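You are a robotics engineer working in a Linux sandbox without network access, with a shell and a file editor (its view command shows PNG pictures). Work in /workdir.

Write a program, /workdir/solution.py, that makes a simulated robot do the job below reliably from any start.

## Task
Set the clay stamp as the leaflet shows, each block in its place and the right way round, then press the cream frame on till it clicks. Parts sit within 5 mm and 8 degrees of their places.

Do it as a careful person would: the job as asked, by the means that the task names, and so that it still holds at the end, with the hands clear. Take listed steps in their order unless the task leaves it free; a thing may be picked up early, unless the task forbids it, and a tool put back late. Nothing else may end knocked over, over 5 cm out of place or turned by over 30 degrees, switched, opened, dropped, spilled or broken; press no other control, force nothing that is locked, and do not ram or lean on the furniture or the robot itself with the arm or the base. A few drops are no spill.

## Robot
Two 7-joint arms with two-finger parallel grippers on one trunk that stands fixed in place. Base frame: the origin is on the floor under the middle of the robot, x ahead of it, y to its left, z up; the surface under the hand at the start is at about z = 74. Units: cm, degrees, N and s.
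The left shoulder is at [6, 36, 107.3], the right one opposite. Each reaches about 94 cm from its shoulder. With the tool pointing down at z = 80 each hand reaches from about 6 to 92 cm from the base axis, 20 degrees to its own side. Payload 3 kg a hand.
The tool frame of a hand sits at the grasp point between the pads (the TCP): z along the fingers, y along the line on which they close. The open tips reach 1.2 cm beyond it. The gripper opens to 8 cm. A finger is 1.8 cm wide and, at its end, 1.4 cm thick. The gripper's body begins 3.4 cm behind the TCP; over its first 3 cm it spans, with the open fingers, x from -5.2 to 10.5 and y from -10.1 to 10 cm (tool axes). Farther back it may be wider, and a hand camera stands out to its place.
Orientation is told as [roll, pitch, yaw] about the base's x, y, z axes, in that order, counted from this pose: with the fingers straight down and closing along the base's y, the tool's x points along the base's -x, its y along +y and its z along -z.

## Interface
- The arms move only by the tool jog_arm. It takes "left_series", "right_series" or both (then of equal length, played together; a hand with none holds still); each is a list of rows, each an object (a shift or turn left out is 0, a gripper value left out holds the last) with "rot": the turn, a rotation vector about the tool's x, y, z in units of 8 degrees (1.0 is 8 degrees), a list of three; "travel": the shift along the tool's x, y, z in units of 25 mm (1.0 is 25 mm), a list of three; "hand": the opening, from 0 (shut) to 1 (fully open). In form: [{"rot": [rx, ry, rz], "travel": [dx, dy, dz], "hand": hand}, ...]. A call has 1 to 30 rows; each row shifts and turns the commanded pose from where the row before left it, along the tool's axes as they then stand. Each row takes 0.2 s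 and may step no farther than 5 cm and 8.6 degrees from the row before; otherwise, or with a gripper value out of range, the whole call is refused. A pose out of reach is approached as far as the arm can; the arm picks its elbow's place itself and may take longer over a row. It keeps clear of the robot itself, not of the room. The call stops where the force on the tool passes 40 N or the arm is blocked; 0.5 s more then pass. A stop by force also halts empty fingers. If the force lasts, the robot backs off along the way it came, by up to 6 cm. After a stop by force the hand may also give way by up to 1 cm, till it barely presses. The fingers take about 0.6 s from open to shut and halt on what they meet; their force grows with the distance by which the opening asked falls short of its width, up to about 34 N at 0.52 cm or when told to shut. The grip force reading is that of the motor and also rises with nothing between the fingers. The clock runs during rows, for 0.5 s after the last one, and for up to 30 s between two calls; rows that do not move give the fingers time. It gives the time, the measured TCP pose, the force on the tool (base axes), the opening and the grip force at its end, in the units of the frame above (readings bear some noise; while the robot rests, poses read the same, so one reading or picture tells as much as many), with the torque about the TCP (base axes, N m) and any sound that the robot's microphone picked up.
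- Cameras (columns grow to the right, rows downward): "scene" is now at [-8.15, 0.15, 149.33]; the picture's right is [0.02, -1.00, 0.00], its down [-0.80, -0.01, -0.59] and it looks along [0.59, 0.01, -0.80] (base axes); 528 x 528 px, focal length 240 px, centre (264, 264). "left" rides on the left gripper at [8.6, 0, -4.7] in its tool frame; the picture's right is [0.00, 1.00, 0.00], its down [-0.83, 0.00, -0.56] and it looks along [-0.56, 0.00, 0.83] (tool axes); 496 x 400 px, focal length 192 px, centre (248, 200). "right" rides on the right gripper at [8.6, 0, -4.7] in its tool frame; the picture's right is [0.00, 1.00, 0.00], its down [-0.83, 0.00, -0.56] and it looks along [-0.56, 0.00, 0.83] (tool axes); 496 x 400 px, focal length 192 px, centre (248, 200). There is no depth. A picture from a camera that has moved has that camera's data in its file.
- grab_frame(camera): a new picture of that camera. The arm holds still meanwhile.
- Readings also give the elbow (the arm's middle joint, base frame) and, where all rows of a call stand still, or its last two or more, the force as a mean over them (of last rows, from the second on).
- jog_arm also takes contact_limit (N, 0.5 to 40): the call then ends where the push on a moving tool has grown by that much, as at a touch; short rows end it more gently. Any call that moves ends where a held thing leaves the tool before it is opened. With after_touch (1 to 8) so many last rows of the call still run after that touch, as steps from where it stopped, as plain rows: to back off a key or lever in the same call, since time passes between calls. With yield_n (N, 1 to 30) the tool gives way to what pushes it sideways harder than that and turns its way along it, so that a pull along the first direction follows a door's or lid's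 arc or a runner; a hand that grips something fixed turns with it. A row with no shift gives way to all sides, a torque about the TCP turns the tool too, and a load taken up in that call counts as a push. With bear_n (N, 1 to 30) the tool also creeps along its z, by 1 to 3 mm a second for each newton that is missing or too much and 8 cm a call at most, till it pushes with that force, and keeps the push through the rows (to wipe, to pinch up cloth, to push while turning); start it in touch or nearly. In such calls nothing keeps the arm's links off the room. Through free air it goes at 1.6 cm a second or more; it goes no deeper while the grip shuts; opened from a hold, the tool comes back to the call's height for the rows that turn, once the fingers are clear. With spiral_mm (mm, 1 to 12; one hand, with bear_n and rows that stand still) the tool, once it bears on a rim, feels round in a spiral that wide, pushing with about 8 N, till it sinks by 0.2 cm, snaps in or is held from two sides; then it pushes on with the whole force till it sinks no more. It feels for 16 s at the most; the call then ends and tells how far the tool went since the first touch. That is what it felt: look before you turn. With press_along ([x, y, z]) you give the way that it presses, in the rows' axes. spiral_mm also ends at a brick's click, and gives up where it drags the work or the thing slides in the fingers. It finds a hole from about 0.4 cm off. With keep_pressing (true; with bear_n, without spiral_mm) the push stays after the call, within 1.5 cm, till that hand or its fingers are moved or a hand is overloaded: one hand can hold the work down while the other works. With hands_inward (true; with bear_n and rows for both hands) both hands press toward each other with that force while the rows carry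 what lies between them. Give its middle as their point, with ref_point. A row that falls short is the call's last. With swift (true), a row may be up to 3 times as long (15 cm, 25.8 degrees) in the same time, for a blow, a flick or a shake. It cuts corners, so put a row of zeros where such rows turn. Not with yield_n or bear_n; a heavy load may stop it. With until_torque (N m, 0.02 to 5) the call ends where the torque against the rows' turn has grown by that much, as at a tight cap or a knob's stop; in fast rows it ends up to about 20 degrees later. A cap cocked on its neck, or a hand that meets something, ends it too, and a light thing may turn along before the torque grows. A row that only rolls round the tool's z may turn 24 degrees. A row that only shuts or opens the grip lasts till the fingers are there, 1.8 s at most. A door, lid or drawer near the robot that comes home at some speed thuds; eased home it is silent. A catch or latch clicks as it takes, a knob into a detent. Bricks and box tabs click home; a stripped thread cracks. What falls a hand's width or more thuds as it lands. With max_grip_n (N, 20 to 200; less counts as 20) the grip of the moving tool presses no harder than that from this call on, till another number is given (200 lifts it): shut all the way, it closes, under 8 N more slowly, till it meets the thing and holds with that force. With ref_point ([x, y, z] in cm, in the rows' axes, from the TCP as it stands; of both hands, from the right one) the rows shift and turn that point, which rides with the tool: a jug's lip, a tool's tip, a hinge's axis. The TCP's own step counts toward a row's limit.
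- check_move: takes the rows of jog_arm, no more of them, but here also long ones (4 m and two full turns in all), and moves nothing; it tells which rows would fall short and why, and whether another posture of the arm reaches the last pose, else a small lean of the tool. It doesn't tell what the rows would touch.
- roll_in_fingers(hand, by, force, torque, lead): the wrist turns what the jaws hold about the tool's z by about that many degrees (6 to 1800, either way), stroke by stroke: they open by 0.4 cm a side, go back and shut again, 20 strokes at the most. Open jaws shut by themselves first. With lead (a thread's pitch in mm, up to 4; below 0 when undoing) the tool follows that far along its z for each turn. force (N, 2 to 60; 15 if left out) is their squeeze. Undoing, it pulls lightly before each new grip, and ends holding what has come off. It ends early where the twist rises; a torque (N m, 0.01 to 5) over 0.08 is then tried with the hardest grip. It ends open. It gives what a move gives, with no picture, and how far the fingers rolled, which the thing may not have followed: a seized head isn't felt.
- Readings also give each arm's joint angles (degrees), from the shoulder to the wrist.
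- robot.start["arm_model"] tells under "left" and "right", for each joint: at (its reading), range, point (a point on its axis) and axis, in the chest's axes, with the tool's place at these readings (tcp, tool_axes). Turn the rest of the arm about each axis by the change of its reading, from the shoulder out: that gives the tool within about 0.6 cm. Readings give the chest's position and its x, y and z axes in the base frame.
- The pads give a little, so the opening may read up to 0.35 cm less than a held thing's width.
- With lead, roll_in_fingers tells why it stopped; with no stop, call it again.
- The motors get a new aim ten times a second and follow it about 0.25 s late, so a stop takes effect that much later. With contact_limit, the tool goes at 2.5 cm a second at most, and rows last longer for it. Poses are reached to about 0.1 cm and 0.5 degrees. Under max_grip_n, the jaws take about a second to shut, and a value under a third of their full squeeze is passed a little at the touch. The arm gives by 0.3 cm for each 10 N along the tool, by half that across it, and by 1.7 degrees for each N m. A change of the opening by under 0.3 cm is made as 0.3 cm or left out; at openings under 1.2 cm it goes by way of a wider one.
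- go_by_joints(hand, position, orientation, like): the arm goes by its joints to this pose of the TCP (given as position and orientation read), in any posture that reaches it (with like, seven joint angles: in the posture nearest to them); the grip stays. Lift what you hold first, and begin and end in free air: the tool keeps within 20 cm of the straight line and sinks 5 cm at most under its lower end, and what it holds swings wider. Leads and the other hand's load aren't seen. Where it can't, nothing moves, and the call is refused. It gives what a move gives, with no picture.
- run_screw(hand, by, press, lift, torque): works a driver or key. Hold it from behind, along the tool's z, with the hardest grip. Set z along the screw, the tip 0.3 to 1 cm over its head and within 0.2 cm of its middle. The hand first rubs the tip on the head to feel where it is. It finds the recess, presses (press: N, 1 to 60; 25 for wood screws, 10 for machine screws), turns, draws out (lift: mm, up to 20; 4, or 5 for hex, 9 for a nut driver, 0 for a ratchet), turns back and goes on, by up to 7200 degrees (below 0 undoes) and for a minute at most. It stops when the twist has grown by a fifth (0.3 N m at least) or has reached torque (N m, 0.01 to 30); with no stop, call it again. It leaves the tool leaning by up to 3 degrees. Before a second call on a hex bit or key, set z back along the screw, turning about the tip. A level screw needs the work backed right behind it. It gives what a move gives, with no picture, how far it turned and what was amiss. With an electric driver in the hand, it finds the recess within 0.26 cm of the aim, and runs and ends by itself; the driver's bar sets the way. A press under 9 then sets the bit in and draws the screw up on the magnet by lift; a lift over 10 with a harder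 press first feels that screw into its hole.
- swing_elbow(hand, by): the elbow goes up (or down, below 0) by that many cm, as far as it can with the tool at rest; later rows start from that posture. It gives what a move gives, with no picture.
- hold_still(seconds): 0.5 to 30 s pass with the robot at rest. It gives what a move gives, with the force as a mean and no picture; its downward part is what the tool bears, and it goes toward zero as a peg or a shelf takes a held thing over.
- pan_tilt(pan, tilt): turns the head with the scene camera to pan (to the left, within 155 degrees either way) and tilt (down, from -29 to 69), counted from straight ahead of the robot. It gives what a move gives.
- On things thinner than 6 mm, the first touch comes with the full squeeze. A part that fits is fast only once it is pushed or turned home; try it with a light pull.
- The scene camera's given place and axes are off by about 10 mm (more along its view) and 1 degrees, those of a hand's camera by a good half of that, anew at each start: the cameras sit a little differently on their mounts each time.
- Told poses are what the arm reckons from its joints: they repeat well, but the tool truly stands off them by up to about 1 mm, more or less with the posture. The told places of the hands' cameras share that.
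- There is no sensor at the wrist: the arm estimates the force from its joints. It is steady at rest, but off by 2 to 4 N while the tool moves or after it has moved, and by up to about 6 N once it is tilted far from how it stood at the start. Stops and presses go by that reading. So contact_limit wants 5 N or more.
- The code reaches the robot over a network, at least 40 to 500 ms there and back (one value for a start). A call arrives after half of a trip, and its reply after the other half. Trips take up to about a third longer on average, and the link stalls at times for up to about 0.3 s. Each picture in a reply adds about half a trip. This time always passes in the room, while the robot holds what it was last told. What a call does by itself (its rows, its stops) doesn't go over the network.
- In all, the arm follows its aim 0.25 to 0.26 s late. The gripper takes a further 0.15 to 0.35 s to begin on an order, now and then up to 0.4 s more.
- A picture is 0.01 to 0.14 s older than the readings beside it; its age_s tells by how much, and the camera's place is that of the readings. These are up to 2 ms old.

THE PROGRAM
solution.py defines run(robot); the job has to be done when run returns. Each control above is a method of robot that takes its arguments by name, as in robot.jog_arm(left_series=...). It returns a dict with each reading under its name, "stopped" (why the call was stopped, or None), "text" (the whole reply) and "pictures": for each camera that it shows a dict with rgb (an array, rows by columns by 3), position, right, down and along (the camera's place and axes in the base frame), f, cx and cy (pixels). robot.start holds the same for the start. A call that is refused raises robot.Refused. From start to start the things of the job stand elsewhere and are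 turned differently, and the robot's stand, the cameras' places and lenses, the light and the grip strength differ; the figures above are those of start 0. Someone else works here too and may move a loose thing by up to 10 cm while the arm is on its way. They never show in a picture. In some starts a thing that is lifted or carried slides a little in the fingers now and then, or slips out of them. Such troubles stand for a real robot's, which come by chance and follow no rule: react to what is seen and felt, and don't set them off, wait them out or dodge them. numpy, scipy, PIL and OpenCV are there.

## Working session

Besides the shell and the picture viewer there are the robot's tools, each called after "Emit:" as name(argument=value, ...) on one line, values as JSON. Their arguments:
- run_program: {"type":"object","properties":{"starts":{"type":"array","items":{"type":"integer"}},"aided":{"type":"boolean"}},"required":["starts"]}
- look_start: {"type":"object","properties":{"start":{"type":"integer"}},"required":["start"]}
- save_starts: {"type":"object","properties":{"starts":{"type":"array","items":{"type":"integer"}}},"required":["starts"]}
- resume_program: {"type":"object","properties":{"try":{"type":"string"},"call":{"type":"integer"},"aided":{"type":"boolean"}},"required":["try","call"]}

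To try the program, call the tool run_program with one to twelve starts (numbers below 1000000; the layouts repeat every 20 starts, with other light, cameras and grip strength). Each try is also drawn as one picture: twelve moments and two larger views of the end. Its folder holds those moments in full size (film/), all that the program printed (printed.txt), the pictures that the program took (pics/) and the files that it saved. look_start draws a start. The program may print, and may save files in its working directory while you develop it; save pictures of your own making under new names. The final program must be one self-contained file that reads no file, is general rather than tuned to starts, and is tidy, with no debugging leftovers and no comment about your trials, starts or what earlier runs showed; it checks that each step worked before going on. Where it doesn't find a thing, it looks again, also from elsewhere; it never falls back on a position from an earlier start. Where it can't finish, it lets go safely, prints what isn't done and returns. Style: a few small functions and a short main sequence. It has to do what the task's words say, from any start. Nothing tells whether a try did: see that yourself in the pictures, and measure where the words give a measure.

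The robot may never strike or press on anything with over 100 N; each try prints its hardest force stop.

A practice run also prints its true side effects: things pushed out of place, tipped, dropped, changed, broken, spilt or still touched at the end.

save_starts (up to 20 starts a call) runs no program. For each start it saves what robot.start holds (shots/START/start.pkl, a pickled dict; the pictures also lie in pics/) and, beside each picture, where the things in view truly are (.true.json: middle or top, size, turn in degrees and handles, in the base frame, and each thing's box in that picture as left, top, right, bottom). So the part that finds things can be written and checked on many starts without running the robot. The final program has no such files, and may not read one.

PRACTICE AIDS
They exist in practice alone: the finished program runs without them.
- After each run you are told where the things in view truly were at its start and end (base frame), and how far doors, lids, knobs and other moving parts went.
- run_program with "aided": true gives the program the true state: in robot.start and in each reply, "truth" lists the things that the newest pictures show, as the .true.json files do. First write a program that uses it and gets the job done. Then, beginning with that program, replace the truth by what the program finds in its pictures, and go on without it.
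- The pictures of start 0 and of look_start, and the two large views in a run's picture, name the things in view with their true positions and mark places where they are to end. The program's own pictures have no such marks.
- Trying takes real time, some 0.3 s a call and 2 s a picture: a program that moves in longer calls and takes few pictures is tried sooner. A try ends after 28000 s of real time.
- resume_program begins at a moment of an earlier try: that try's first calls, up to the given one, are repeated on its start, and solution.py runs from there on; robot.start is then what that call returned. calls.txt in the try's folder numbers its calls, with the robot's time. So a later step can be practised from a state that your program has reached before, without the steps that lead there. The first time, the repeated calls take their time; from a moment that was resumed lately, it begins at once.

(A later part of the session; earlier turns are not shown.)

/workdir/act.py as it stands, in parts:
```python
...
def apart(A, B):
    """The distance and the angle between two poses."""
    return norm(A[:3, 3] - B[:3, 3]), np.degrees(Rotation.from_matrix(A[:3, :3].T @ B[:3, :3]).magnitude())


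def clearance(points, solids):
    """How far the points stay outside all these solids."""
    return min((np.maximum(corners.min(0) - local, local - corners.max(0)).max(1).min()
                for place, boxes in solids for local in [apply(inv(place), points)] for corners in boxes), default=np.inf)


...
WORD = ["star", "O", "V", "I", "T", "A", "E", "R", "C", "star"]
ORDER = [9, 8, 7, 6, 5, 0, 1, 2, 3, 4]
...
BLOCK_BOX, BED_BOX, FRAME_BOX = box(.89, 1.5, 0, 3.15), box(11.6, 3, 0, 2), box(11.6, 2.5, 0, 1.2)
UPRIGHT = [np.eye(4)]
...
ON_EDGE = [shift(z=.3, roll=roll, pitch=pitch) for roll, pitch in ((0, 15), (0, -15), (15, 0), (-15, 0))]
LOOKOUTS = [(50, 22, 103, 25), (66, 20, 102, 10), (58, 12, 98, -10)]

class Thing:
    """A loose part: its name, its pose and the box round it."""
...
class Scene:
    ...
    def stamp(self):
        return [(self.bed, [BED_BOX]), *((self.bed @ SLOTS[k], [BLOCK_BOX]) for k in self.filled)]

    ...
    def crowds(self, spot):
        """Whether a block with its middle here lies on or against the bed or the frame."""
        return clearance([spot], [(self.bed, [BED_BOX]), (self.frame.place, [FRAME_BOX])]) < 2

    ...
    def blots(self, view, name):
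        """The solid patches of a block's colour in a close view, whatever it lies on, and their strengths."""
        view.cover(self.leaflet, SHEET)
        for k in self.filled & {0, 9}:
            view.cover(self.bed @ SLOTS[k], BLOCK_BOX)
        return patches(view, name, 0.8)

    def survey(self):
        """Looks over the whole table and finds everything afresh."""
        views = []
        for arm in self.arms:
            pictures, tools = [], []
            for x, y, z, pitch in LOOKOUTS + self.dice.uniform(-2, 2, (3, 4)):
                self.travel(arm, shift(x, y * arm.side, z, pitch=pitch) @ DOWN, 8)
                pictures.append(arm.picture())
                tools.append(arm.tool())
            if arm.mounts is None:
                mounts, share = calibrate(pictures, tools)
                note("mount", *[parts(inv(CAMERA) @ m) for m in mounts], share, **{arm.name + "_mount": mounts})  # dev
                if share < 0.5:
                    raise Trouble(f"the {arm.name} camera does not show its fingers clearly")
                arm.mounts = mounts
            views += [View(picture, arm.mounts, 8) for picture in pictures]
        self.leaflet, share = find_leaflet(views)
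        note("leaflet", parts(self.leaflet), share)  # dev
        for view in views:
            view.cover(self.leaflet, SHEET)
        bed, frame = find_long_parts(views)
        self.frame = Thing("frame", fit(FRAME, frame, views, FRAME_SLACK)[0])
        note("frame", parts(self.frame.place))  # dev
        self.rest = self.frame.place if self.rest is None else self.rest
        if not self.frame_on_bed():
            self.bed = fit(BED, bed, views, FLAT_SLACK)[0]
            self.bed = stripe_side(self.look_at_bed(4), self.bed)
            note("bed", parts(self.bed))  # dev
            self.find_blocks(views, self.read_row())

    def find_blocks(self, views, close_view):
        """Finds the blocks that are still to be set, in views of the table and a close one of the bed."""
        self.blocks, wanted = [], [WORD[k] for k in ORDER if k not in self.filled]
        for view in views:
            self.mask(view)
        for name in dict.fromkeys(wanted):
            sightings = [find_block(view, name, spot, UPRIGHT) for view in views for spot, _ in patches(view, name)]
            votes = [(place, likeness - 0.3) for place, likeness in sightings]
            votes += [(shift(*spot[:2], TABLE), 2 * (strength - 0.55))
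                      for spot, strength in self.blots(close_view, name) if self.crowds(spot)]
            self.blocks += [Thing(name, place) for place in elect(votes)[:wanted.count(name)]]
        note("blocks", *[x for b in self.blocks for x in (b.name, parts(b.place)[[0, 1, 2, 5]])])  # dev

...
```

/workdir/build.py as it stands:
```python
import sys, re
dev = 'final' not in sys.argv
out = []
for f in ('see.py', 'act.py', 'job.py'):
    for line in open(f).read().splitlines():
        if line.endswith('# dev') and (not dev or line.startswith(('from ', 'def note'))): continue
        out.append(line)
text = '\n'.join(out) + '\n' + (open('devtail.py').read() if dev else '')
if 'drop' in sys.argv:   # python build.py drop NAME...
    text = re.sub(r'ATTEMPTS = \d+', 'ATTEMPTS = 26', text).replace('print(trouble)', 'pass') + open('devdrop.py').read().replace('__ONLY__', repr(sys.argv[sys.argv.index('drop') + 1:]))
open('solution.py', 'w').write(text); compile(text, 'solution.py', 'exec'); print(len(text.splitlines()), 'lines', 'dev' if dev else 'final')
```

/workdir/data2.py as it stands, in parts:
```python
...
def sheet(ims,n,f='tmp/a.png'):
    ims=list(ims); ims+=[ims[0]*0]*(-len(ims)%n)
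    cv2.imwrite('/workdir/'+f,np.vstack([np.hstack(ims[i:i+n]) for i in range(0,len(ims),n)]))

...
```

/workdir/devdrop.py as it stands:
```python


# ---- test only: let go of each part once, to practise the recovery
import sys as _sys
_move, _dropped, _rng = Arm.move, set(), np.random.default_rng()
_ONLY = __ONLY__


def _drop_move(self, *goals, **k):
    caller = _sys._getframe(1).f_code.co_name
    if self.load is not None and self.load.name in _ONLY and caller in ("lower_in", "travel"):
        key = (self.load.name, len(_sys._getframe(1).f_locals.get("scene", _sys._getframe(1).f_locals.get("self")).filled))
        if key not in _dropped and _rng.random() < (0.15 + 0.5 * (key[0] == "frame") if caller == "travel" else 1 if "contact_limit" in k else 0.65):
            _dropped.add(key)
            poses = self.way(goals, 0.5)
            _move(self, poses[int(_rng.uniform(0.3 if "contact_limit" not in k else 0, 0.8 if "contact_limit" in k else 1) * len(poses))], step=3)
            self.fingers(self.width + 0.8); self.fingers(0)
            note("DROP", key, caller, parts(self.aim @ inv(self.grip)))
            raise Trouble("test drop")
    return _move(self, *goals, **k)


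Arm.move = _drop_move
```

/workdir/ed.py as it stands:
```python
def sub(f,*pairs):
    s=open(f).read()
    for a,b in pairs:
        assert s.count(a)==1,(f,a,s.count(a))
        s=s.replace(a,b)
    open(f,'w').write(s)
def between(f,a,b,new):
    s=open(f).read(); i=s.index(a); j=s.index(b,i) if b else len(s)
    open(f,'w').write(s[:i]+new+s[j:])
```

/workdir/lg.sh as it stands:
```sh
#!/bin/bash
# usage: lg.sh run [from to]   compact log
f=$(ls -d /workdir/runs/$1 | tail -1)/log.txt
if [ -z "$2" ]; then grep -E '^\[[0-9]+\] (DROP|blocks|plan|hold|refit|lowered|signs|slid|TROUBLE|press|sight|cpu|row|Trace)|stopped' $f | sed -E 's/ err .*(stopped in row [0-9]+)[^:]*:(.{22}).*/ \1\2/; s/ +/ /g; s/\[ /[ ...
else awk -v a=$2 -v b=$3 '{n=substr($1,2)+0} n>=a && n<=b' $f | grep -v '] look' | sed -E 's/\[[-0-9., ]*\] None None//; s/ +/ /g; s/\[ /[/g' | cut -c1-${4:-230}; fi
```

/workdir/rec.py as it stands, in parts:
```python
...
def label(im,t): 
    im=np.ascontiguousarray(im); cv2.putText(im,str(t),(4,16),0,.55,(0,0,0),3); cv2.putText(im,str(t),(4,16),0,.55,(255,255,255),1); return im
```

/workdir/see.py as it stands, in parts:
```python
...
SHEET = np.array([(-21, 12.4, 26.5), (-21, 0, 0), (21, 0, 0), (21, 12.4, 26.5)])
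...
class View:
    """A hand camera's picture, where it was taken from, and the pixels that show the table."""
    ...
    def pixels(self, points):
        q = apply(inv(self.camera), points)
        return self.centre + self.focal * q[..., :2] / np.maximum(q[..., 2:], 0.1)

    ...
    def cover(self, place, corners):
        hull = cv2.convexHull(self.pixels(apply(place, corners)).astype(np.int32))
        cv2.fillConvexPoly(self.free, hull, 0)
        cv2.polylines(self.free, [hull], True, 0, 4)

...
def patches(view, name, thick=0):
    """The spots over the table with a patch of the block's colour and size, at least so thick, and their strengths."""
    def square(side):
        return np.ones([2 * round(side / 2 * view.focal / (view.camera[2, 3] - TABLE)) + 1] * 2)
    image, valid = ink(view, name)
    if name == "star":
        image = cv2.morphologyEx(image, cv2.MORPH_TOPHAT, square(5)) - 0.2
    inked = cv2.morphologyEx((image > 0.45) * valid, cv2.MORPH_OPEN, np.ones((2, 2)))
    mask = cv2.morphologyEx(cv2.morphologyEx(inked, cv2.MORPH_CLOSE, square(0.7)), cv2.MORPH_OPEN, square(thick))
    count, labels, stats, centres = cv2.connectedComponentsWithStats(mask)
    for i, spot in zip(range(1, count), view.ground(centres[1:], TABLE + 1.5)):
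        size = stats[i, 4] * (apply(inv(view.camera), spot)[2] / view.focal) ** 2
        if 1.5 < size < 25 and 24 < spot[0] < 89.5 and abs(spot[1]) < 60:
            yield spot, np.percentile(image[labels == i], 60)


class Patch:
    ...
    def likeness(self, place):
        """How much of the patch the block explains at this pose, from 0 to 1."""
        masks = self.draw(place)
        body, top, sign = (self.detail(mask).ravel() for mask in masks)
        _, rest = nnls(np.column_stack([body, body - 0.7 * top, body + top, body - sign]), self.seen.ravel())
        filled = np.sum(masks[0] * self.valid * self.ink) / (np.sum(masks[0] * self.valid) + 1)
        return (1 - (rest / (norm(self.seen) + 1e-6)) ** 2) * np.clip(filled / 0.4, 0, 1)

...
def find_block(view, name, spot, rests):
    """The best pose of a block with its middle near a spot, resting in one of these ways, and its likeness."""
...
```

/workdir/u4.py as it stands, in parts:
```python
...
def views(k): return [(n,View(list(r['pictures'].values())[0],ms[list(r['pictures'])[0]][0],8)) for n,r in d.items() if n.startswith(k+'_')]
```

View /workdir/tmp/a.png

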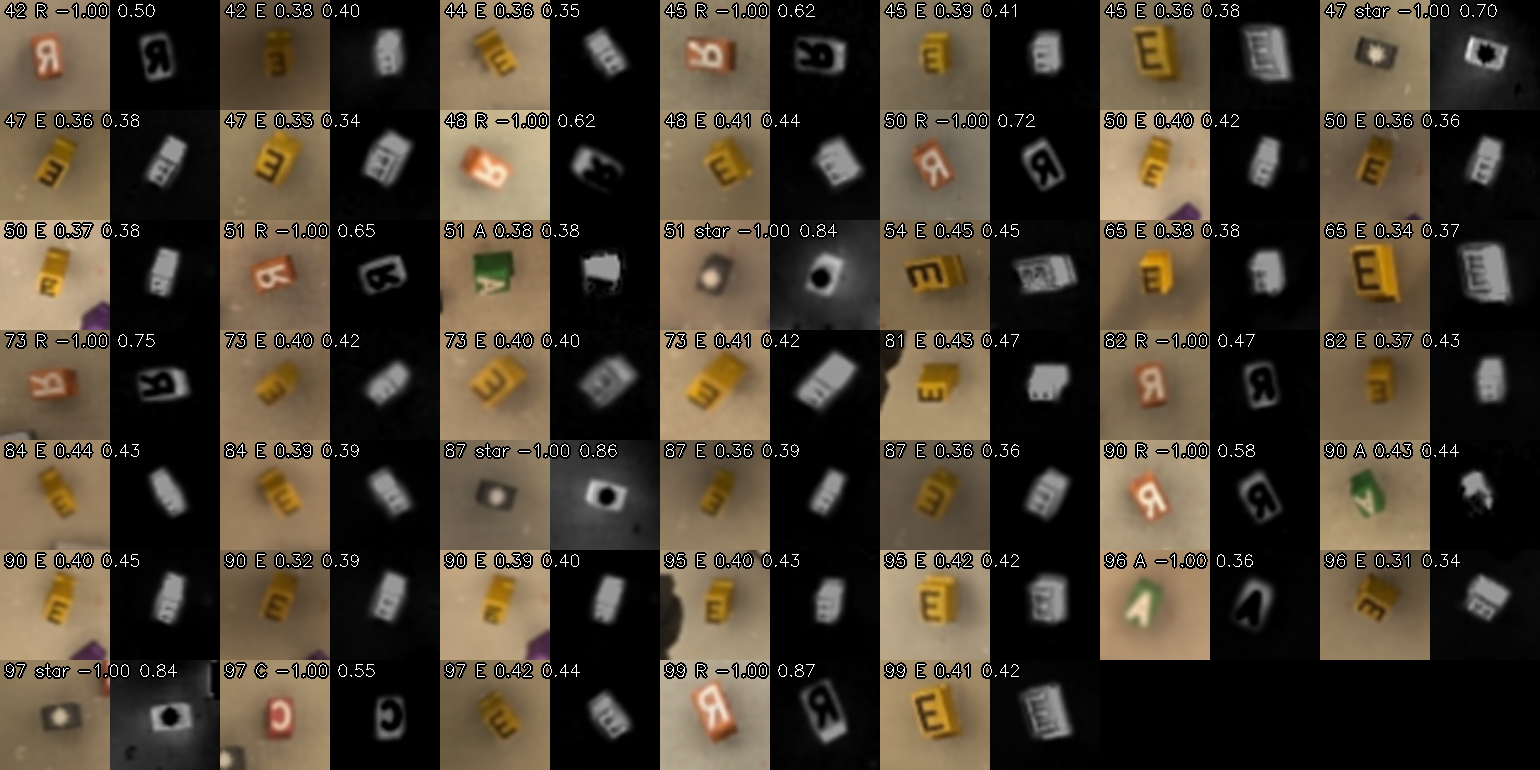

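```bash
cd /workdir; python - <<'E'
from ed import *
sub('see.py',('''np.column_stack([body, body - 0.7 * top, body + top, body - sign])''','''np.column_stack([body, body - 0.7 * top, body + top, body + sign * (0.7 if self.name == "E" else -1)])'''),
('''(image > 0.45) * valid''','''(image > (0.5 if thick else 0.33)) * valid'''))
sub('act.py',('''LOOKOUTS = [(50, 22, 103, 25), (66, 20, 102, 10), (58, 12, 98, -10)]''','''LOOKOUTS = [(42, 12, 101, 12), (50, 22, 103, 25), (66, 20, 102, 10), (58, 12, 98, -10)]'''),
('uniform(-2, 2, (3, 4))','uniform(-2, 2, (len(LOOKOUTS), 4))'),
('''self.blots(close_view, name) if self.crowds(spot)]''','''self.blots(close_view, name) if clearance([spot], self.stamp()) < 2]'''))
E
cat > x8.py <<'E'
from rec import *
import os,act
from w9 import R
from multiprocessing import Pool
def one(s):
    sc=Scene(R); sc.leaflet,sc.bed,sc.frame=s['leaflet'],s['bed'],Thing('frame',s['frame']); views=[View(p,m,8) for p,m in s['pics']]
    log=[]; act.note=lambda *a,**k: log.append(a); t0=time.process_time()
    sc.find_blocks(views[:6],views[6])
    bad=[(t.name,t.place[:2,3].round()) for t in sc.blocks if not any(nm==t.name and apart(p,t.place)[0]<1.5 for nm,p in s['blocks'])]
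    flips=[t.name for t in sc.blocks for nm,p in s['blocks'] if nm==t.name and nm not in('star','O','I') and apart(p,t.place)[1]>25]
    names=list(dict.fromkeys(WORD[k] for k in ORDER)); o=''
    for nm,a in zip(names,[a for a in log if a[0]=='locate']):
        sup=sorted([float(x.split('@')[0]) for x in a[1:]],reverse=True)+[0,0,0]; n=2 if nm=='star' else 1
        o+=f' {nm[0]} {sup[n-1]:.1f}'+(f'/{sup[n]:.2f}' if sup[n]>.05 else '')
    return f"{s['d']} {len(sc.blocks)} {bad} {flips}{o} {time.process_time()-t0:.0f}s"
with Pool(2) as p:
    for l in p.map(one,pickle.load(open('tmp/S.pkl','rb'))): print(l)
E
python x8.py; grep -h 'sight E' runs/015_*/log.txt | cut -c1-50 | sed -E 's/ +/ /g' | tr '\n' ';'
```

```text
013_start40 10 [] ['E', 'A'] s 1.6/0.09 C 1.1 R 2.2 E 1.4 A 1.6 O 3.0 V 3.2 I 3.2 T 2.6 5s
013_start41 10 [] ['E'] s 1.6 C 2.6 R 3.2 E 1.1 A 1.7 O 3.0 V 3.1 I 3.0 T 2.4 6s
013_start42 10 [] [] s 0.5/0.34 C 1.8/0.50 R 0.6 E 2.1 A 0.5 O 1.8 V 1.8 I 3.3 T 1.0 4s
013_start44 10 [] [] s 1.4/0.18 C 3.2 R 0.4 E 1.1 A 1.2 O 1.2 V 3.1 I 2.1 T 1.6 5s
013_start45 10 [] [] s 1.5/0.69 C 1.7 R 2.8/0.23 E 0.6 A 2.7 O 1.2 V 1.8 I 3.3 T 2.7 5s
013_start47 10 [] [] s 1.7/0.20 C 1.2 R 3.0 E 1.9 A 1.6 O 2.4 V 3.0 I 3.5 T 2.9 6s
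013_start48 10 [] ['E'] s 2.4/0.11 C 1.7/0.50 R 2.5 E 1.1 A 2.3 O 1.8 V 2.1 I 3.1 T 2.4 5s
013_start50 10 [] [] s 2.0 C 1.8 R 2.8 E 2.0 A 2.5 O 2.5 V 3.1 I 3.1 T 2.5 5s
013_start51 10 [] [] s 1.6 C 1.1 R 2.0 E 1.1/0.06 A 2.4 O 1.8 V 2.3 I 3.4 T 1.4 5s
013_start54 10 [] [] s 1.3/0.60 C 1.2 R 3.3/0.18 E 1.0 A 2.0 O 1.6 V 2.6 I 2.6 T 1.8 5s
014_start63 10 [] [] s 1.6 C 1.4 R 3.0 E 1.2 A 2.1 O 2.4 V 2.6 I 2.2 T 2.5 5s
014_start65 10 [] ['T'] s 1.4/0.15 C 1.7 R 3.5 E 0.9/0.10 A 3.1 O 1.2 V 2.4 I 3.4 T 2.9 6s
014_start73 10 [] ['C', 'R'] s 1.6/0.38 C 0.8 R 0.5 E 0.7 A 1.2 O 0.6 V 1.7 I 2.9 T 0.9 4s
014_start78 10 [] ['E', 'V'] s 1.6 C 1.7 R 3.4 E 1.3 A 1.8 O 3.1 V 1.5 I 2.8 T 1.4 5s
015_start81 10 [] [] s 1.6 C 2.8 R 3.3 E 0.8 A 1.5 O 3.0 V 3.2 I 3.5 T 2.5 6s
015_start82 10 [] [] s 0.5/0.07 C 1.7 R 0.6 E 2.0 A 0.5 O 1.9 V 1.4 I 2.9 T 1.0 4s
015_start84 10 [] [] s 1.3/0.12 C 3.1 R 0.6 E 1.9 A 1.2 O 1.0 V 3.1 I 2.2 T 1.5 6s
015_start87 10 [] [] s 2.1 C 1.0 R 2.8 E 0.6 A 1.9 O 2.3 V 3.0 I 3.2 T 2.7 5s
015_start90 10 [] [] s 1.9/0.33 C 1.7 R 2.5 E 1.9 A 2.3 O 2.5 V 3.0 I 2.8 T 2.3 6s
015_start92 10 [] ['E', 'A'] s 1.3/0.56 C 1.8 R 3.4 E 1.8 A 2.6 O 3.3 V 2.4 I 2.3 T 3.5 7s
015_start95 10 [] [] s 1.5 C 2.2 R 3.4 E 0.7 A 2.4 O 2.5 V 2.1 I 3.3 T 2.7 5s
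015_start96 10 [] [] s 1.5 C 0.6 R 3.3 E 1.5/0.75 A 1.6 O 2.4 V 2.7 I 3.0 T 2.6 6s
015_start97 10 [] ['E', 'V'] s 0.5/0.42 C 0.9 R 1.6 E 1.8 A 1.5 O 0.6 V 3.0 I 3.0 T 3.3 6s
015_start99 10 [] [] s 2.5/0.52 C 1.8 R 2.4/0.15 E 0.8 A 2.3 O 2.2 V 1.4 I 3.1 T 2.2 6s
[79] sight E 0.72@[ 71.5 -38. 74. 0. 0. ;[61] sight E 0.74@[ 78.8 -26.5 74. 0. 0. ;[63] sight E 0.76@[ 78.8 -26.3 74. 0. 0. ;[65] sight E 0.66@[ 75.1 -9.9 74. 0. 0. -;[69] sight E 0.75@[ 68. -29.7 74. 0. 0. ;[65] sight E 0.75@[ 75.1 -24.6 74. 0. ;[66] sight E 0.80@[ 71.8 -25. 74. 0. 0. ;[66] sight E 0.76@[ 66.5 -31.8 74. 0. 0. -;[66] sight E 0.81@[ 81. -30.3 74. 0. 0. 1;[66] sight E 0.70@[ 72.8 -16. 74. 0. 0. -;[64] sight E 0.84@[ 61.2 -29.3 74. 0. 0. -;
```

```bash
cd /workdir; cat > x12.py <<'E'
from rec import *
S=pickle.load(open('tmp/S.pkl','rb'))
ims=[]
for s in S:
    for p,m in s['pics'][:6]:
        v=View(p,m,8); v.cover(s['leaflet'],SHEET); v.cover(s['bed'],BED_BOX)
        for nm in ('star','E','R'):
            for sp,st in patches(v,nm):
                if any(n==nm and norm(P[:2,3]-sp[:2])<2.5 for n,P in s['blocks']): continue
                l=find_block(v,nm,sp,UPRIGHT)[1]
                if l>.42:
                    u=tuple(map(float,v.pixels(sp))); im=cv2.resize(cv2.getRectSubPix(v.rgb[...,::-1].copy(),(64,44),u),(190,130),interpolation=cv2.INTER_CUBIC)[::-1,::-1]
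                    im=label(im.clip(0,255).astype(np.uint8),f"{s['d'][-2:]} {nm} {l:.2f} s{st:.2f}"); cv2.putText(im,f'{sp[0]:.0f},{sp[1]:.0f}',(4,122),0,.5,(0,255,255),1); ims.append(im)
print(len(ims)); sheet(ims[:48],8)
E
python x12.py
```

```text
15
```

View /workdir/tmp/a.png

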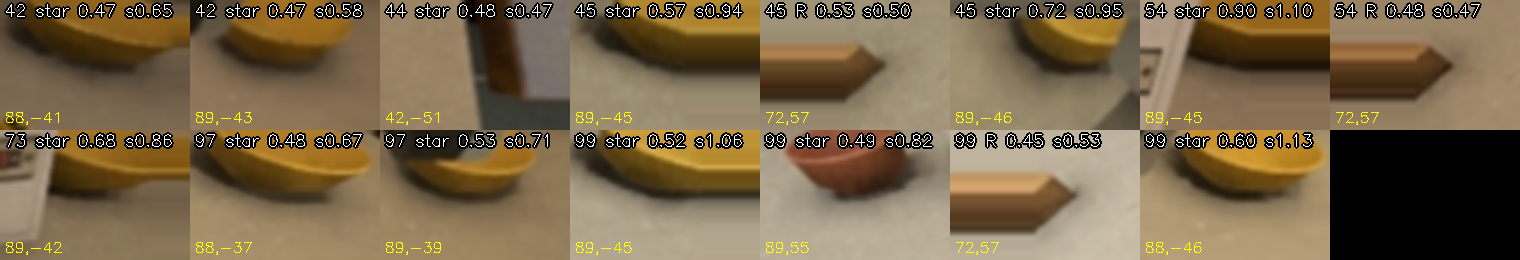

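```bash
cd /workdir; python - <<'E'
from ed import *
sub('see.py',('24 < spot[0] < 89.5 and abs(spot[1]) < 60','spot[0] > 24 and abs(spot[1]) < 52 and norm(spot[:2]) < 91.5'))
open('devdrop.py','a').write('''
_note, _since = note, [0]


def note(*a, **k):
    _note(*a, **k)
    if a[0] in ("DROP", "slid"):
        _since[0] = 0
    if a[0] == "TROUBLE":
        _since[0] += 1
        if _since[0] > 4:
            _since[0] = -99
            raise RuntimeError("stuck")
''')
E
sed -i 's/(DROP|blocks|/(DROP|AWKWARD|blots|blocks|/' lg.sh
python build.py drop star O V I T A E R C
```

```text
1149 lines dev
```

Emit:
run_program(starts=[63,65,73,78], aided=true)

```text
start 63: the program ran to its end; ended at 1022 s after 543 calls; force stops 0; side effects: none; picture: runs/019_start63/film.png
truly, at the start (base frame, cm): steel stamp bed middle [60.7, -5.7, 75.6], turned -161.0 degrees; star block middle [68.3, 15.3, 75.6], turned 33.0 degrees; letter block middle [66.6, -33.7, 75.6], turned -3.0 degrees; letter block middle [60.0, 13.7, 75.6], turned 58.0 degrees; letter block middle [77.8, -32.1, 75.6], turned -90.0 degrees; letter block middle [82.4, 26.9, 75.6], turned 49.0 degrees; letter block middle [71.2, -16.8, 75.6], turned -77.0 degrees; letter block middle [76.5, 11.6, 75.6], turned 95.0 degrees; letter block middle [72.3, -27.3, 75.6], turned 176.0 degrees; letter block middle [66.6, 30.6, 75.6], turned -100.0 degrees; star block middle [53.6, -26.6, 75.6], turned -113.0 degrees; keeper frame middle [77.7, -3.3, 75.8], turned -91.0 degrees; frame rest middle [77.7, -3.3, 74.6], turned -91.0 degrees
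truly, at the end (base frame, cm): steel stamp bed middle [60.7, -5.8, 75.6], turned -161.0 degrees; star block middle [68.4, -3.2, 76.8], turned -161.0 degrees; letter block middle [54.6, -7.8, 76.8], turned -161.0 degrees; letter block middle [56.3, -7.3, 76.8], turned -161.0 degrees; letter block middle [58.0, -6.7, 76.8], turned -161.0 degrees; letter block middle [59.6, -6.1, 76.8], turned -161.0 degrees; letter block middle [71.2, -16.8, 75.6], turned -77.0 degrees; letter block middle [76.5, 11.6, 75.6], turned 95.0 degrees; letter block middle [42.0, 23.9, 75.6], turned 64.0 degrees; letter block middle [66.8, -3.8, 76.8], turned -161.0 degrees; star block middle [53.0, -8.4, 76.8], turned -161.0 degrees; keeper frame middle [77.7, -3.3, 75.8], turned -91.0 degrees
im

During handling of the above exception, another exception occurred:

Traceback (most recent call last):
  File "solution.py", line 1108, in run
    _run(_Recorder(robot))
    ~~~~^^^^^^^^^^^^^^^^^^
  File "solution.py", line 1063, in run
    note("TROUBLE", trouble)  # dev
    ~~~~^^^^^^^^^^^^^^^^^^^^
  File "solution.py", line 1149, in note
    raise RuntimeError("stuck")
RuntimeError: stuck

start 65: the program ran to its end; ended at 1150 s after 516 calls; force stops 1, the hardest at 40 N; side effects: none; picture: runs/019_start65/film.png
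truly, at the start (base frame, cm): steel stamp bed middle [57.5, -6.6, 75.6], turned 89.0 degrees; star block middle [64.0, 22.3, 75.6], turned -34.0 degrees; letter block middle [67.0, -36.0, 75.6], turned -137.0 degrees; letter block middle [60.4, 16.2, 75.6], turned -5.0 degrees; letter block middle [57.4, -29.7, 75.6], turned -87.0 degrees; letter block middle [76.0, 21.6, 75.6], turned 77.0 degrees; letter block middle [48.8, -12.5, 75.6], turned -87.0 degrees; letter block middle [49.5, 0.6, 75.6], turned 23.0 degrees; letter block middle [52.4, -22.3, 75.6], turned 149.0 degrees; letter block middle [47.7, 31.8, 75.6], turned -62.0 degrees; star block middle [47.2, -32.7, 75.6], turned -156.0 degrees; keeper frame middle [72.0, -6.2, 75.8], turned -82.0 degrees; frame rest middle [72.0, -6.2, 74.6], turned -82.0 degrees; small clay petal middle [62.8, 62.8, 77.5], turned -90.0 degrees; clay candle seat middle [69.7, 60.2, 76.1], turned -90.0 degrees; small clay petal middle [70.8, 66.9, 77.5], turned -90.0 degrees
truly, at the end (base frame, cm): steel stamp bed middle [57.3, -6.8, 75.6], turned 90.0 degrees; star block middle [45.0, 16.0, 74.9], turned 1.0 degrees; letter block middle [60.6, 22.2, 74.9], turned 39.0 degrees; letter block middle [62.3, 16.1, 75.6], turned -7.0 degrees; letter block middle [57.4, -29.7, 75.6], turned -87.0 degrees; letter block middle [76.0, 21.6, 75.6], turned 77.0 degrees; letter block middle [48.8, -12.5, 75.6], turned -87.0 degrees; letter block middle [49.5, 0.6, 75.6], turned 23.0 degrees; letter block middle [52.4, -22.3, 75.6], turned 149.0 degrees; letter block middle [47.7, 31.8, 75.6], turned -62.0 degrees; star block middle [57.3, 1.3, 76.8], turned -90.0 degrees; keeper frame middle [72.0, -6.2, 75.8], turned -82.0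 degrees; frame rest middle [72.0, -6.2, 74.6], turned -82.0 degrees; stamp leaflet middle [90.2, -2.4, 87.3], turned -89.0 degrees; small clay petal middle [62.8, 62.8, 77.5], turned -90.0 degrees
nd

During handling of the above exception, another exception occurred:

Traceback (most recent call last):
  File "solution.py", line 1108, in run
    _run(_Recorder(robot))
    ~~~~^^^^^^^^^^^^^^^^^^
  File "solution.py", line 1063, in run
    note("TROUBLE", trouble)  # dev
    ~~~~^^^^^^^^^^^^^^^^^^^^
  File "solution.py", line 1149, in note
    raise RuntimeError("stuck")
RuntimeError: stuck

start 73: the program ran to its end; ended at 1669 s after 880 calls; force stops 1, the hardest at 40 N; side effects: none; picture: runs/019_start73/film.png
truly, at the start (base frame, cm): steel stamp bed middle [51.5, 1.7, 75.6], turned 101.0 degrees; star block middle [64.4, 18.0, 75.6], turned -28.0 degrees; letter block middle [45.8, -34.9, 75.6], turned -23.0 degrees; letter block middle [43.4, 14.2, 75.6], turned 8.0 degrees; letter block middle [63.2, -30.6, 75.6], turned 40.0 degrees; letter block middle [60.3, 31.5, 75.6], turned -97.0 degrees; letter block middle [42.4, -7.8, 75.6], turned -55.0 degrees; letter block middle [61.1, 25.1, 75.6], turned 151.0 degrees; letter block middle [53.8, -28.9, 75.6], turned 15.0 degrees; letter block middle [43.9, 35.3, 75.6], turned -140.0 degrees; star block middle [48.1, -28.2, 75.6], turned -90.0 degrees; keeper frame middle [66.5, 1.7, 75.8], turned -111.0 degrees; frame rest middle [66.5, 1.7, 74.6], turned -111.0 degrees; small clay petal middle [62.8, 67.8, 77.5], turned -90.0 degrees; clay candle seat middle [69.7, 65.2, 76.1], turned -90.0 degrees; stamp leaflet middle [89.6, -11.6, 87.3], turned -80.0 degrees
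truly, at the end (base frame, cm): steel stamp bed middle [51.6, 0.5, 75.6], turned 101.0 degrees; star block middle [53.1, -7.6, 76.8], turned -79.0 degrees; letter block middle [50.5, 6.7, 76.8], turned 100.0 degrees; letter block middle [50.8, 5.0, 76.8], turned 100.0 degrees; letter block middle [51.1, 3.2, 76.8], turned 100.0 degrees; letter block middle [51.4, 1.5, 76.8], turned 100.0 degrees; letter block middle [51.8, -0.6, 76.8], turned 100.0 degrees; letter block middle [52.1, -2.3, 76.8], turned 101.0 degrees; letter block middle [52.4, -4.1, 76.8], turned 101.0 degrees; letter block middle [52.8, -5.8, 76.8], turned 101.0 degrees; star block middle [50.1, 8.4, 76.8], turned -80.0 degrees; keeper frame middle [51.6, 0.5, 76.7], turned -79.0 degrees; spacer tube middle [51.5, -80.8, 81.5], turned -90.0 degrees

start 78: the program ran to its end; ended at 1153 s after 542 calls; force stops 0; side effects: none; picture: runs/019_start78/film.png
truly, at the start (base frame, cm): steel stamp bed middle [57.4, -16.5, 75.6], turned 174.0 degrees; star block middle [71.1, 13.5, 75.6], turned 6.0 degrees; letter block middle [52.2, -34.0, 75.6], turned -73.0 degrees; letter block middle [64.0, 12.5, 75.6], turned -135.0 degrees; letter block middle [76.6, -39.3, 75.6], turned -90.0 degrees; letter block middle [59.4, 7.2, 75.6], turned 118.0 degrees; letter block middle [62.5, -27.0, 75.6], turned -65.0 degrees; letter block middle [57.0, -0.7, 75.6], turned -76.0 degrees; letter block middle [67.7, -29.6, 75.6], turned -87.0 degrees; letter block middle [63.1, 25.2, 75.6], turned -127.0 degrees; star block middle [48.7, -28.4, 75.6], turned -20.0 degrees; keeper frame middle [76.5, -4.8, 75.8], turned -82.0 degrees; frame rest middle [76.5, -4.8, 74.6], turned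 -82.0 degrees; small clay petal middle [72.8, 57.8, 77.5], turned -90.0 degrees
truly, at the end (base frame, cm): steel stamp bed middle [57.4, -16.5, 75.6], turned 174.0 degrees; star block middle [41.0, 32.1, 75.6], turned 84.0 degrees; letter block middle [52.8, -16.0, 76.8], turned 174.0 degrees; letter block middle [54.5, -16.1, 76.8], turned 174.0 degrees; letter block middle [56.3, -16.4, 76.8], turned 174.0 degrees; letter block middle [57.0, -0.7, 75.6], turned -76.0 degrees; letter block middle [67.7, -29.6, 75.6], turned -87.0 degrees; letter block middle [63.1, 25.2, 75.6], turned -127.0 degrees; keeper frame middle [76.5, -4.8, 75.8], turned -82.0 degrees; small clay petal middle [72.8, 57.8, 77.5], turned -90.0 degrees
im

During handling of the above exception, another exception occurred:

Traceback (most recent call last):
  File "solution.py", line 1108, in run
    _run(_Recorder(robot))
    ~~~~^^^^^^^^^^^^^^^^^^
  File "solution.py", line 1063, in run
    note("TROUBLE", trouble)  # dev
    ~~~~^^^^^^^^^^^^^^^^^^^^
  File "solution.py", line 1149, in note
    raise RuntimeError("stuck")
RuntimeError: stuck
```

```bash
cd /workdir; cat > lg2.sh <<'E'
#!/bin/bash
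# usage: lg2.sh run  -> recovery story
grep -E '^\[[0-9]+\] (DROP|AWKWARD|plan rough|TROUBLE|sight .*up (-|0\.)|row .*False|press|sight frame|frame)|stopped.*40' /workdir/runs/$1/log.txt | sed -E 's/ +/ /g; s/\[ /[/g; s/ 0\. 0\. / /g' | cut -c1-${2:-110}
E
chmod +x lg2.sh; for s in 63 65; do echo == $s; ./lg2.sh 019_start$s; done
```

```text
== 63
[18] frame [77.65 -3.29 75.1 -1.58 0.05 89.29]
[22] row star 0.47 0.47 0.45 0.10 False
[34] DROP ('star', 0) lower_in [52.27 -4.39 80.1 0.07 -0.14 -161.23]
[34] TROUBLE test drop
[52] frame [77.63 -3.28 75.11 -1.76 0.11 89.18]
[56] row star 0.46 0.46 0.40 0.10 False
[56] row star 0.46 0.47 -0.20 -0.30 False
[78] DROP ('C', 1) travel [66.11 -24.07 80.22 81.69]
[78] TROUBLE test drop
[98] frame [77.59 -3.24 75.17 -1.87 0.11 89.15]
[103] row star 0.46 0.46 0.40 0.05 False
[103] row E 0.48 0.09 0.55 0.35 False
[127] DROP ('R', 2) travel [56.61 5.37 80.2 142.44]
[127] TROUBLE test drop
[147] frame [77.57 -3.32 75.17 -1.76 -0.24 89.58]
[151] row star 0.45 0.46 0.40 0.05 False
[179] DROP ('E', 3) lower_in [59.34 -11.01 80.13 -0.05 -0.19 -161.26]
[179] TROUBLE test drop
[199] frame [77.59 -3.33 75.16 -1.84 -0.26 89.56]
[203] row star 0.45 0.45 0.40 0.10 False
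[207] plan rough E right [0. 0. 1.35 90. ] [2.58 4.38] [42. 24. 74. 18.51]
[232] sight A 0.65@[82.4 26.9 74.1] up 1.0 50 0.34@[81.8 28.3 75. ] up 0.0 -47
[234] sight A 0.62@[82.4 27.1 74.2] up 1.0 51 0.28@[81. 27.5 75. ] up 0.0 -36
[243] DROP ('A', 4) lower_in [59.34 -4.74 80.15 -0.02 0.11 -161.44]
[243] TROUBLE test drop
[261] frame [77.59 -3.26 75.14 -1.77 0.14 89.2 ]
[265] row star 0.47 0.47 0.40 0.05 False
[269] plan rough A left [0. 0. 3.35 180. ] [0.83 0.25] [42. 32. 74. 153.49]
[276] TROUBLE the fingers missed the A
[294] frame [77.64 -3.24 75.09 -2.02 0.51 88.72]
[298] row star 0.46 0.47 0.45 0.10 False
[302] plan rough A left [0. 0. 3.35 0. ] [0.79 0.22] [42. 32. 74. -71.46]
[314] sight A 0.78@[41.3 32.1 75.7] up -0.1 -68 0.33@[42.7 32.6 74.1] up 1.0 110
[316] sight A 0.92@[41.4 32. 75.5] up -0.1 -71 0.46@[42.9 32.5 73.9] up 1.0 -73
[341] sight star 0.76@[49.6 3.9 75.7] up -0.1 -155 0.31@[50.2 2.6 74.1] up 1.0 30
[341] AWKWARD no hand can take the star
[345] plan rough star left [0. 0. 1.35 -90. ] [7.47 -10.29] [42. 32. 74. -71.52]
[356] sight star 0.82@[44.1 32.7 75.7] up -0.1 108 0.35@[42.8 32.3 74.1] up 1.0 104
[358] sight star 0.58@[44.3 32.8 75.5] up -0.1 110 0.46@[42.8 32.3 73.9] up 1.0 108
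[375] DROP ('star', 5) travel [62.36 8.4 80.17 -145.75]
[375] TROUBLE test drop
[393] frame [77.58 -3.27 75.15 -1.75 0.1 89.22]
[397] row star 0.46 0.46 0.45 0.10 False
[422] DROP ('O', 6) lower_in [65.61 -1.97 80.15 0.05 0.19 -161.77]
[422] TROUBLE test drop
[441] frame [77.62 -3.24 75.15 -1.47 0.14 89.2 ]
[451] plan rough O left [0. 0. 3.35 0. ] [-5.87 -1.99] [42. 32. 74. 63.75]
[486] DROP ('V', 7) lower_in [63.71 -6.19 80.15 -0. -0.02 -161.49]
[486] TROUBLE test drop
[505] frame [77.57 -3.31 75.17 -1.69 -0.31 89.61]
[513] plan rough V right [0. 0. 3.35 0. ] [-2.73 0.07] [42. 24. 74. 63.69]
[524] sight V 0.91@[40.8 24.6 75.7] up -0.1 -116 0.29@[42. 24. 74.1] up 1.0 -118
[528] sight V 0.91@[40.9 24.8 75.5] up -0.1 -116 0.35@[42.3 24. 73.9] up 1.0 63
[537] TROUBLE the hand fell short of its aim
[539] TROUBLE the hand fell short of its aim
[541] TROUBLE the hand fell short of its aim
[543] TROUBLE the hand fell short of its aim
== 65
[18] frame [71.9 -6.16 75.1 0.65 0.13 98.33]
[22] row star 0.45 0.45 -0.25 0.05 False
[36] DROP ('star', 0) lower_in [57.65 0.91 76.79 88.83]
[36] TROUBLE test drop
[59] frame [71.88 -6.19 75.12 0.81 0.08 98.27]
[100] DROP ('C', 1) lower_in [55.83 -3.1 80.13 -0. -0.08 88.85]
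[100] TROUBLE test drop
[119] frame [71.84 -6.17 75.14 0.88 0.49 97.96]
[123] row star 0.48 0.48 0.15 0.05 False
[127] TROUBLE the C block is not where it was
[147] frame [71.88 -6.16 75.13 0.61 0.27 98.05]
[151] row star 0.22 0.23 -0.70 -0.20 False
[157] plan rough star right [0. 0. 3.35 -90. ] [10.65 -1.01] [46. 16. 74. -46.29]
[168] TROUBLE the C block is not where it was
[188] frame [71.89 -6.2 75.12 0.93 -0.05 98.36]
[196] plan rough C left [0. 0. 3.35 180. ] [3.56 1.83] [62. 32. 74. 179.52]
[203] TROUBLE the fingers missed the C
[221] frame [71.87 -6.17 75.13 0.58 0.13 98.29]
[229] plan rough C right [0. 0. 3.35 0. ] [3.76 1.94] [70. -28. 74. -0.4]
[279] DROP ('R', 2) lower_in [57.37 -2.76 76.79 89.45]
[279] TROUBLE test drop
[303] frame [72.28 -6.55 74.79 0.05 0.29 97.91]
[307] row E 0.55 0.47 -0.70 0.30 False
[307] row C 0.25 0.07 -0.10 0.35 False
[307] row star 0.32 0.32 0.55 -0.10 False
[311] plan rough star left [0. 0. 3.35 180. ] [8.01 0.05] [46. 16. 74. 89.51]
[317] fingers 2.88 37.90 [-0.4, 0.1, 1.0] stopped in row 1 (left hand): the force on the tool passed its limit
[328] plan rough C left [0. 0. 3.35 90. ] [4.6 0. ] [66. 32. 74. 134.51]
[333] TROUBLE the fingers missed the C
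[352] frame [71.93 -6.2 75.1 1.01 -0.04 98.44]
[360] plan rough star right [0. 0. 3.35 0. ] [8.08 0.41] [46. 16. 74. -0.42]
[373] plan rough C left [0. 0. 3.35 90. ] [3.65 0.01] [62. 32. 74. -90.42]
[382] DROP ('C', 0) travel [60.71 22.22 80.77 -140.42]
[382] TROUBLE test drop
[402] frame [71.88 -6.21 75.14 0.88 0.03 98.26]
[408] row star 0.45 0.45 -0.25 0.00 False
[421] TROUBLE the C block was not found
[440] frame [71.87 -6.18 75.14 0.9 0.24 98.04]
[444] row star 0.50 0.48 0.15 0.10 False
[444] TROUBLE the C block was not found
[464] frame [71.87 -6.16 75.13 1.13 0.26 98.16]
[468] TROUBLE the C block was not found
[488] frame [71.85 -6.19 75.16 0.81 0.32 98.03]
[492] TROUBLE the C block was not found
[512] frame [71.89 -6.16 75.11 0.71 0.1 98.3 ]
[516] TROUBLE the C block was not found
```

```bash
cd /workdir; ./lg2.sh 019_start78 | grep -v '] frame' | tail -32; ./lg.sh 019_start63 266 277 200; ./lg.sh 019_start63 524 541 250
```

```text
[217] sight R 0.90@[54.9 -4.7 75.7] up -0.1 172 0.24@[54.7 -6.1 74.1] up 1.0 175
[217] AWKWARD no hand can take the R
[221] plan rough R right [0. 0. 1.35 -90. ] [3.61 -9.98] [42. 16. 74. 38.39]
[234] sight R 0.87@[43.1 15. 75.7] up -0.1 38 0.33@[42.2 16.1 74.1] up 1.0 -146
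[237] sight R 0.92@[42.7 15.1 75.5] up -0.1 38 0.31@[41.8 16.3 73.9] up 1.0 40
[275] DROP ('E', 3) lower_in [54.07 -20.37 80.08 -0. -0.81 173.46]
[275] TROUBLE test drop
[299] row star 0.46 0.46 0.40 0.15 False
[301] sight E 0.85@[53.4 -28. 75.7] up -0.1 -4 0.39@[53.5 -26.6 74.1] up 1.0 179
[301] AWKWARD no hand can take the E
[305] plan rough E right [0. 0. 1.35 -90. ] [2.45 10.46] [50. -32. 74. 83.38]
[311] TROUBLE stopped in row 12 (right hand): the held thing left the tool; the commanded pose is now the meas
[335] row star 0.47 0.46 0.40 0.20 False
[337] sight E 0.83@[48.4 -31.6 75.7] up -0.1 -99 0.41@[49.8 -31.9 74.1] up 1.0 -108
[339] sight E 0.91@[48.6 -31.6 75.5] up -0.1 -97 0.52@[50.2 -31.8 73.9] up 1.0 84
[375] DROP ('A', 4) lower_in [57.85 -19.63 80.13 0. 0.17 173.39]
[375] TROUBLE test drop
[398] row star 0.45 0.45 0.40 0.20 False
[400] sight A 0.84@[57.8 -20.8 75.7] up -0.1 173 0.22@[57.7 -22.3 74.1] up 1.0 -10
[400] AWKWARD no hand can take the A
[404] plan rough A right [0. 0. 1.35 -90. ] [-1.13 5.77] [46. 16. 74. -141.52]
[417] sight A 0.71@[45.4 17.1 75.7] up -0.1 -140 0.35@[46.2 15.9 74.1] up 1.0 40
[420] sight A 0.96@[45.7 17.1 75.5] up -0.1 -142 0.45@[46.7 15.9 73.9] up 1.0 -142
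[445] TROUBLE the hand fell short of its aim
[468] row star 0.47 0.47 0.40 0.20 False
[469] TROUBLE the hand fell short of its aim
[492] row star 0.46 0.46 0.40 0.20 False
[493] TROUBLE the hand fell short of its aim
[516] row star 0.47 0.47 0.40 0.15 False
[517] TROUBLE the hand fell short of its aim
[541] row star 0.47 0.47 0.40 0.15 False
[542] TROUBLE the hand fell short of its aim
[266] move right [59.64 2.18 86. 0. 0. 90. ] err [0.07 -0.02 0.03 0. 0. 0.3 ] F [1.0, -1.1, -0.1] 8.00 
[267] blots A 0.80@[60. -6.3]
[268] move right [60.05 1.7 86. 0. 0. 90. ] err [-0.14 -0.04 0.03 -0. 0. 0.1 ] F [-0.2, -0.4, -0.3] 8.00 
[269] blots A 0.80@[59.9 -6.3]
[269] plan rough A left [0. 0. 3.35 0. 0. 180. ] [0.83 0.25] [42. 32. 74. 0. 0. 153.49]
[270] move right [40. -42. 100. 0. 0. -0.] err [0.02 -0.01 -0.05 -0.2 0.5 -0.1 ] F [-0.3, 1.4, -0.8] 8.00 
[271] move left [59.93 -6.26 83.55 0. 0. 18.49] err [0.04 -0.09 0. -0.3 -0.1 -0.21] F [1.2, 0.1, -0.7] 6.60 
[272] move left [59.93 -6.26 81.55 0. 0. 18.49] err [0.04 -0.07 -0.05 -0.1 -0.3 -0.11] F [1.9, 0.1, 0.2] 6.60 
[273] move left [59.93 -6.26 77.35 0. 0. 18.49] err [0.03 0. -0.03 -0.1 -0.3 -0.11] F [0.4, 0.4, 1.3] 6.60 
[274] fingers 5.99 30.30 
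[275] fingers 6.59 0.00 
[276] move left [59.93 -6.26 83.55 0. 0. 18.49] err [0.05 -0.01 0.02 -0.2 -0. -0.11] F [0.5, 1.6, -0.5] 6.59 
[276] TROUBLE the fingers missed the A
[524] sight V 0.91@[40.8 24.6 75.7] up -0.1 -116 0.29@[42. 24. 74.1] up 1.0 -118
[524] plan V left [0. 0.74 2.32 0. -48. -90. ] [42. 24. 74.3 15. 0. 63.7]
[525] move right [40. -42. 100. 0. 0. 0.] err [-0.08 0.15 -0.09 -0.1 -0.1 -0.4 ] F [-0.1, 1.5, -1.1] 7.97 
[526] straighten [0.3, -31.5, -10.8, 160.2, -7.4, 51.1, -4.1] [-0.01 0.03 -0.03 0.1 0. 0.1 ]
[527] move left [42.94 23.53 82.26 -0. 50.5 -26.3 ] err [0.06 0.12 -0.03 0.1 -0.1 0. ] F [0.6, -2.0, -0.2] 3.00 
[528] sight V 0.91@[40.9 24.8 75.5] up -0.1 -116 0.35@[42.3 24. 73.9] up 1.0 63
[528] plan V left [0. 0.74 2.32 0. -48. -90. ] [42. 24. 74.3 15. 0. 63.58]
[529] move left [43.05 23.68 80.12 -0. 50.5 -26.42] err [-0.03 0.02 -0.04 -0.11 0. 0.18] F [-0.4, -2.6, -0.7] 3.00 
[530] move left [43.05 23.68 75.92 -0. 50.5 -26.42] err [-0.05 0.07 -0.02 -0.11 0.1 0.18] F [0.6, -1.1, -0.1] 3.00 
[531] fingers 1.72 29.60 
[532] move left [43.05 23.68 82.12 -0. 50.5 -26.42] err [-0.03 0.01 -0.01 -0.11 0.1 0.18] F [0.2, -1.9, -0.5] 1.72 
[533] move left [41.89 24.05 82.93 0. -33. -26.42] err [0.02 0.01 0.05 0.09 0.3 -0.02] F [1.1, -0.3, -0.2] 1.72 
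[534] move left [41.89 24.05 76.78 0. -33. -26.42] err [-0.09 -0.02 -0.03 0.14 0.2 0.06] F [-0.4, -0.8, 2.3] 1.72 [-73.4, 56.6, 59.7, 154.3, -148.5, 33.9, 86.6] stopped in row 21 (left hand): the force on the tool changed by as much as was asked; the
[535] fingers 2.70 0.10 
[536] move left [41.94 24.01 83.06 -0.1 -32.8 -26.5 ] err [0.06 0.02 -0.01 0. 0. 0. ] F [-0.6, 0.0, -0.4] 2.70 
[536] plan V left [0.2 0. 2.3 0. 0. 180. ] direct
[537] move left [40. 42. 100. -0. 0. -0.] err [-0.79 -7.47 7.23 0.1 -14.3 11.4 ] F [0.4, -1.8, 1.0] 2.70 
[537] TROUBLE the hand fell short of its aim
[539] move left [40. 42. 100. 0. 0. -0.] err [-0.72 -7.22 7.22 0.1 -14.3 10.9 ] F [1.0, -1.5, 1.0] 2.70 
[539] TROUBLE the hand fell short of its aim
[541] move left [40. 42. 100. 0. 0. -0.] err [-0.67 -7.05 7.2 0.1 -14.3 10.9 ] F [0.6, -1.5, 0.8] 2.70 
[541] TROUBLE the hand fell short of its aim
```

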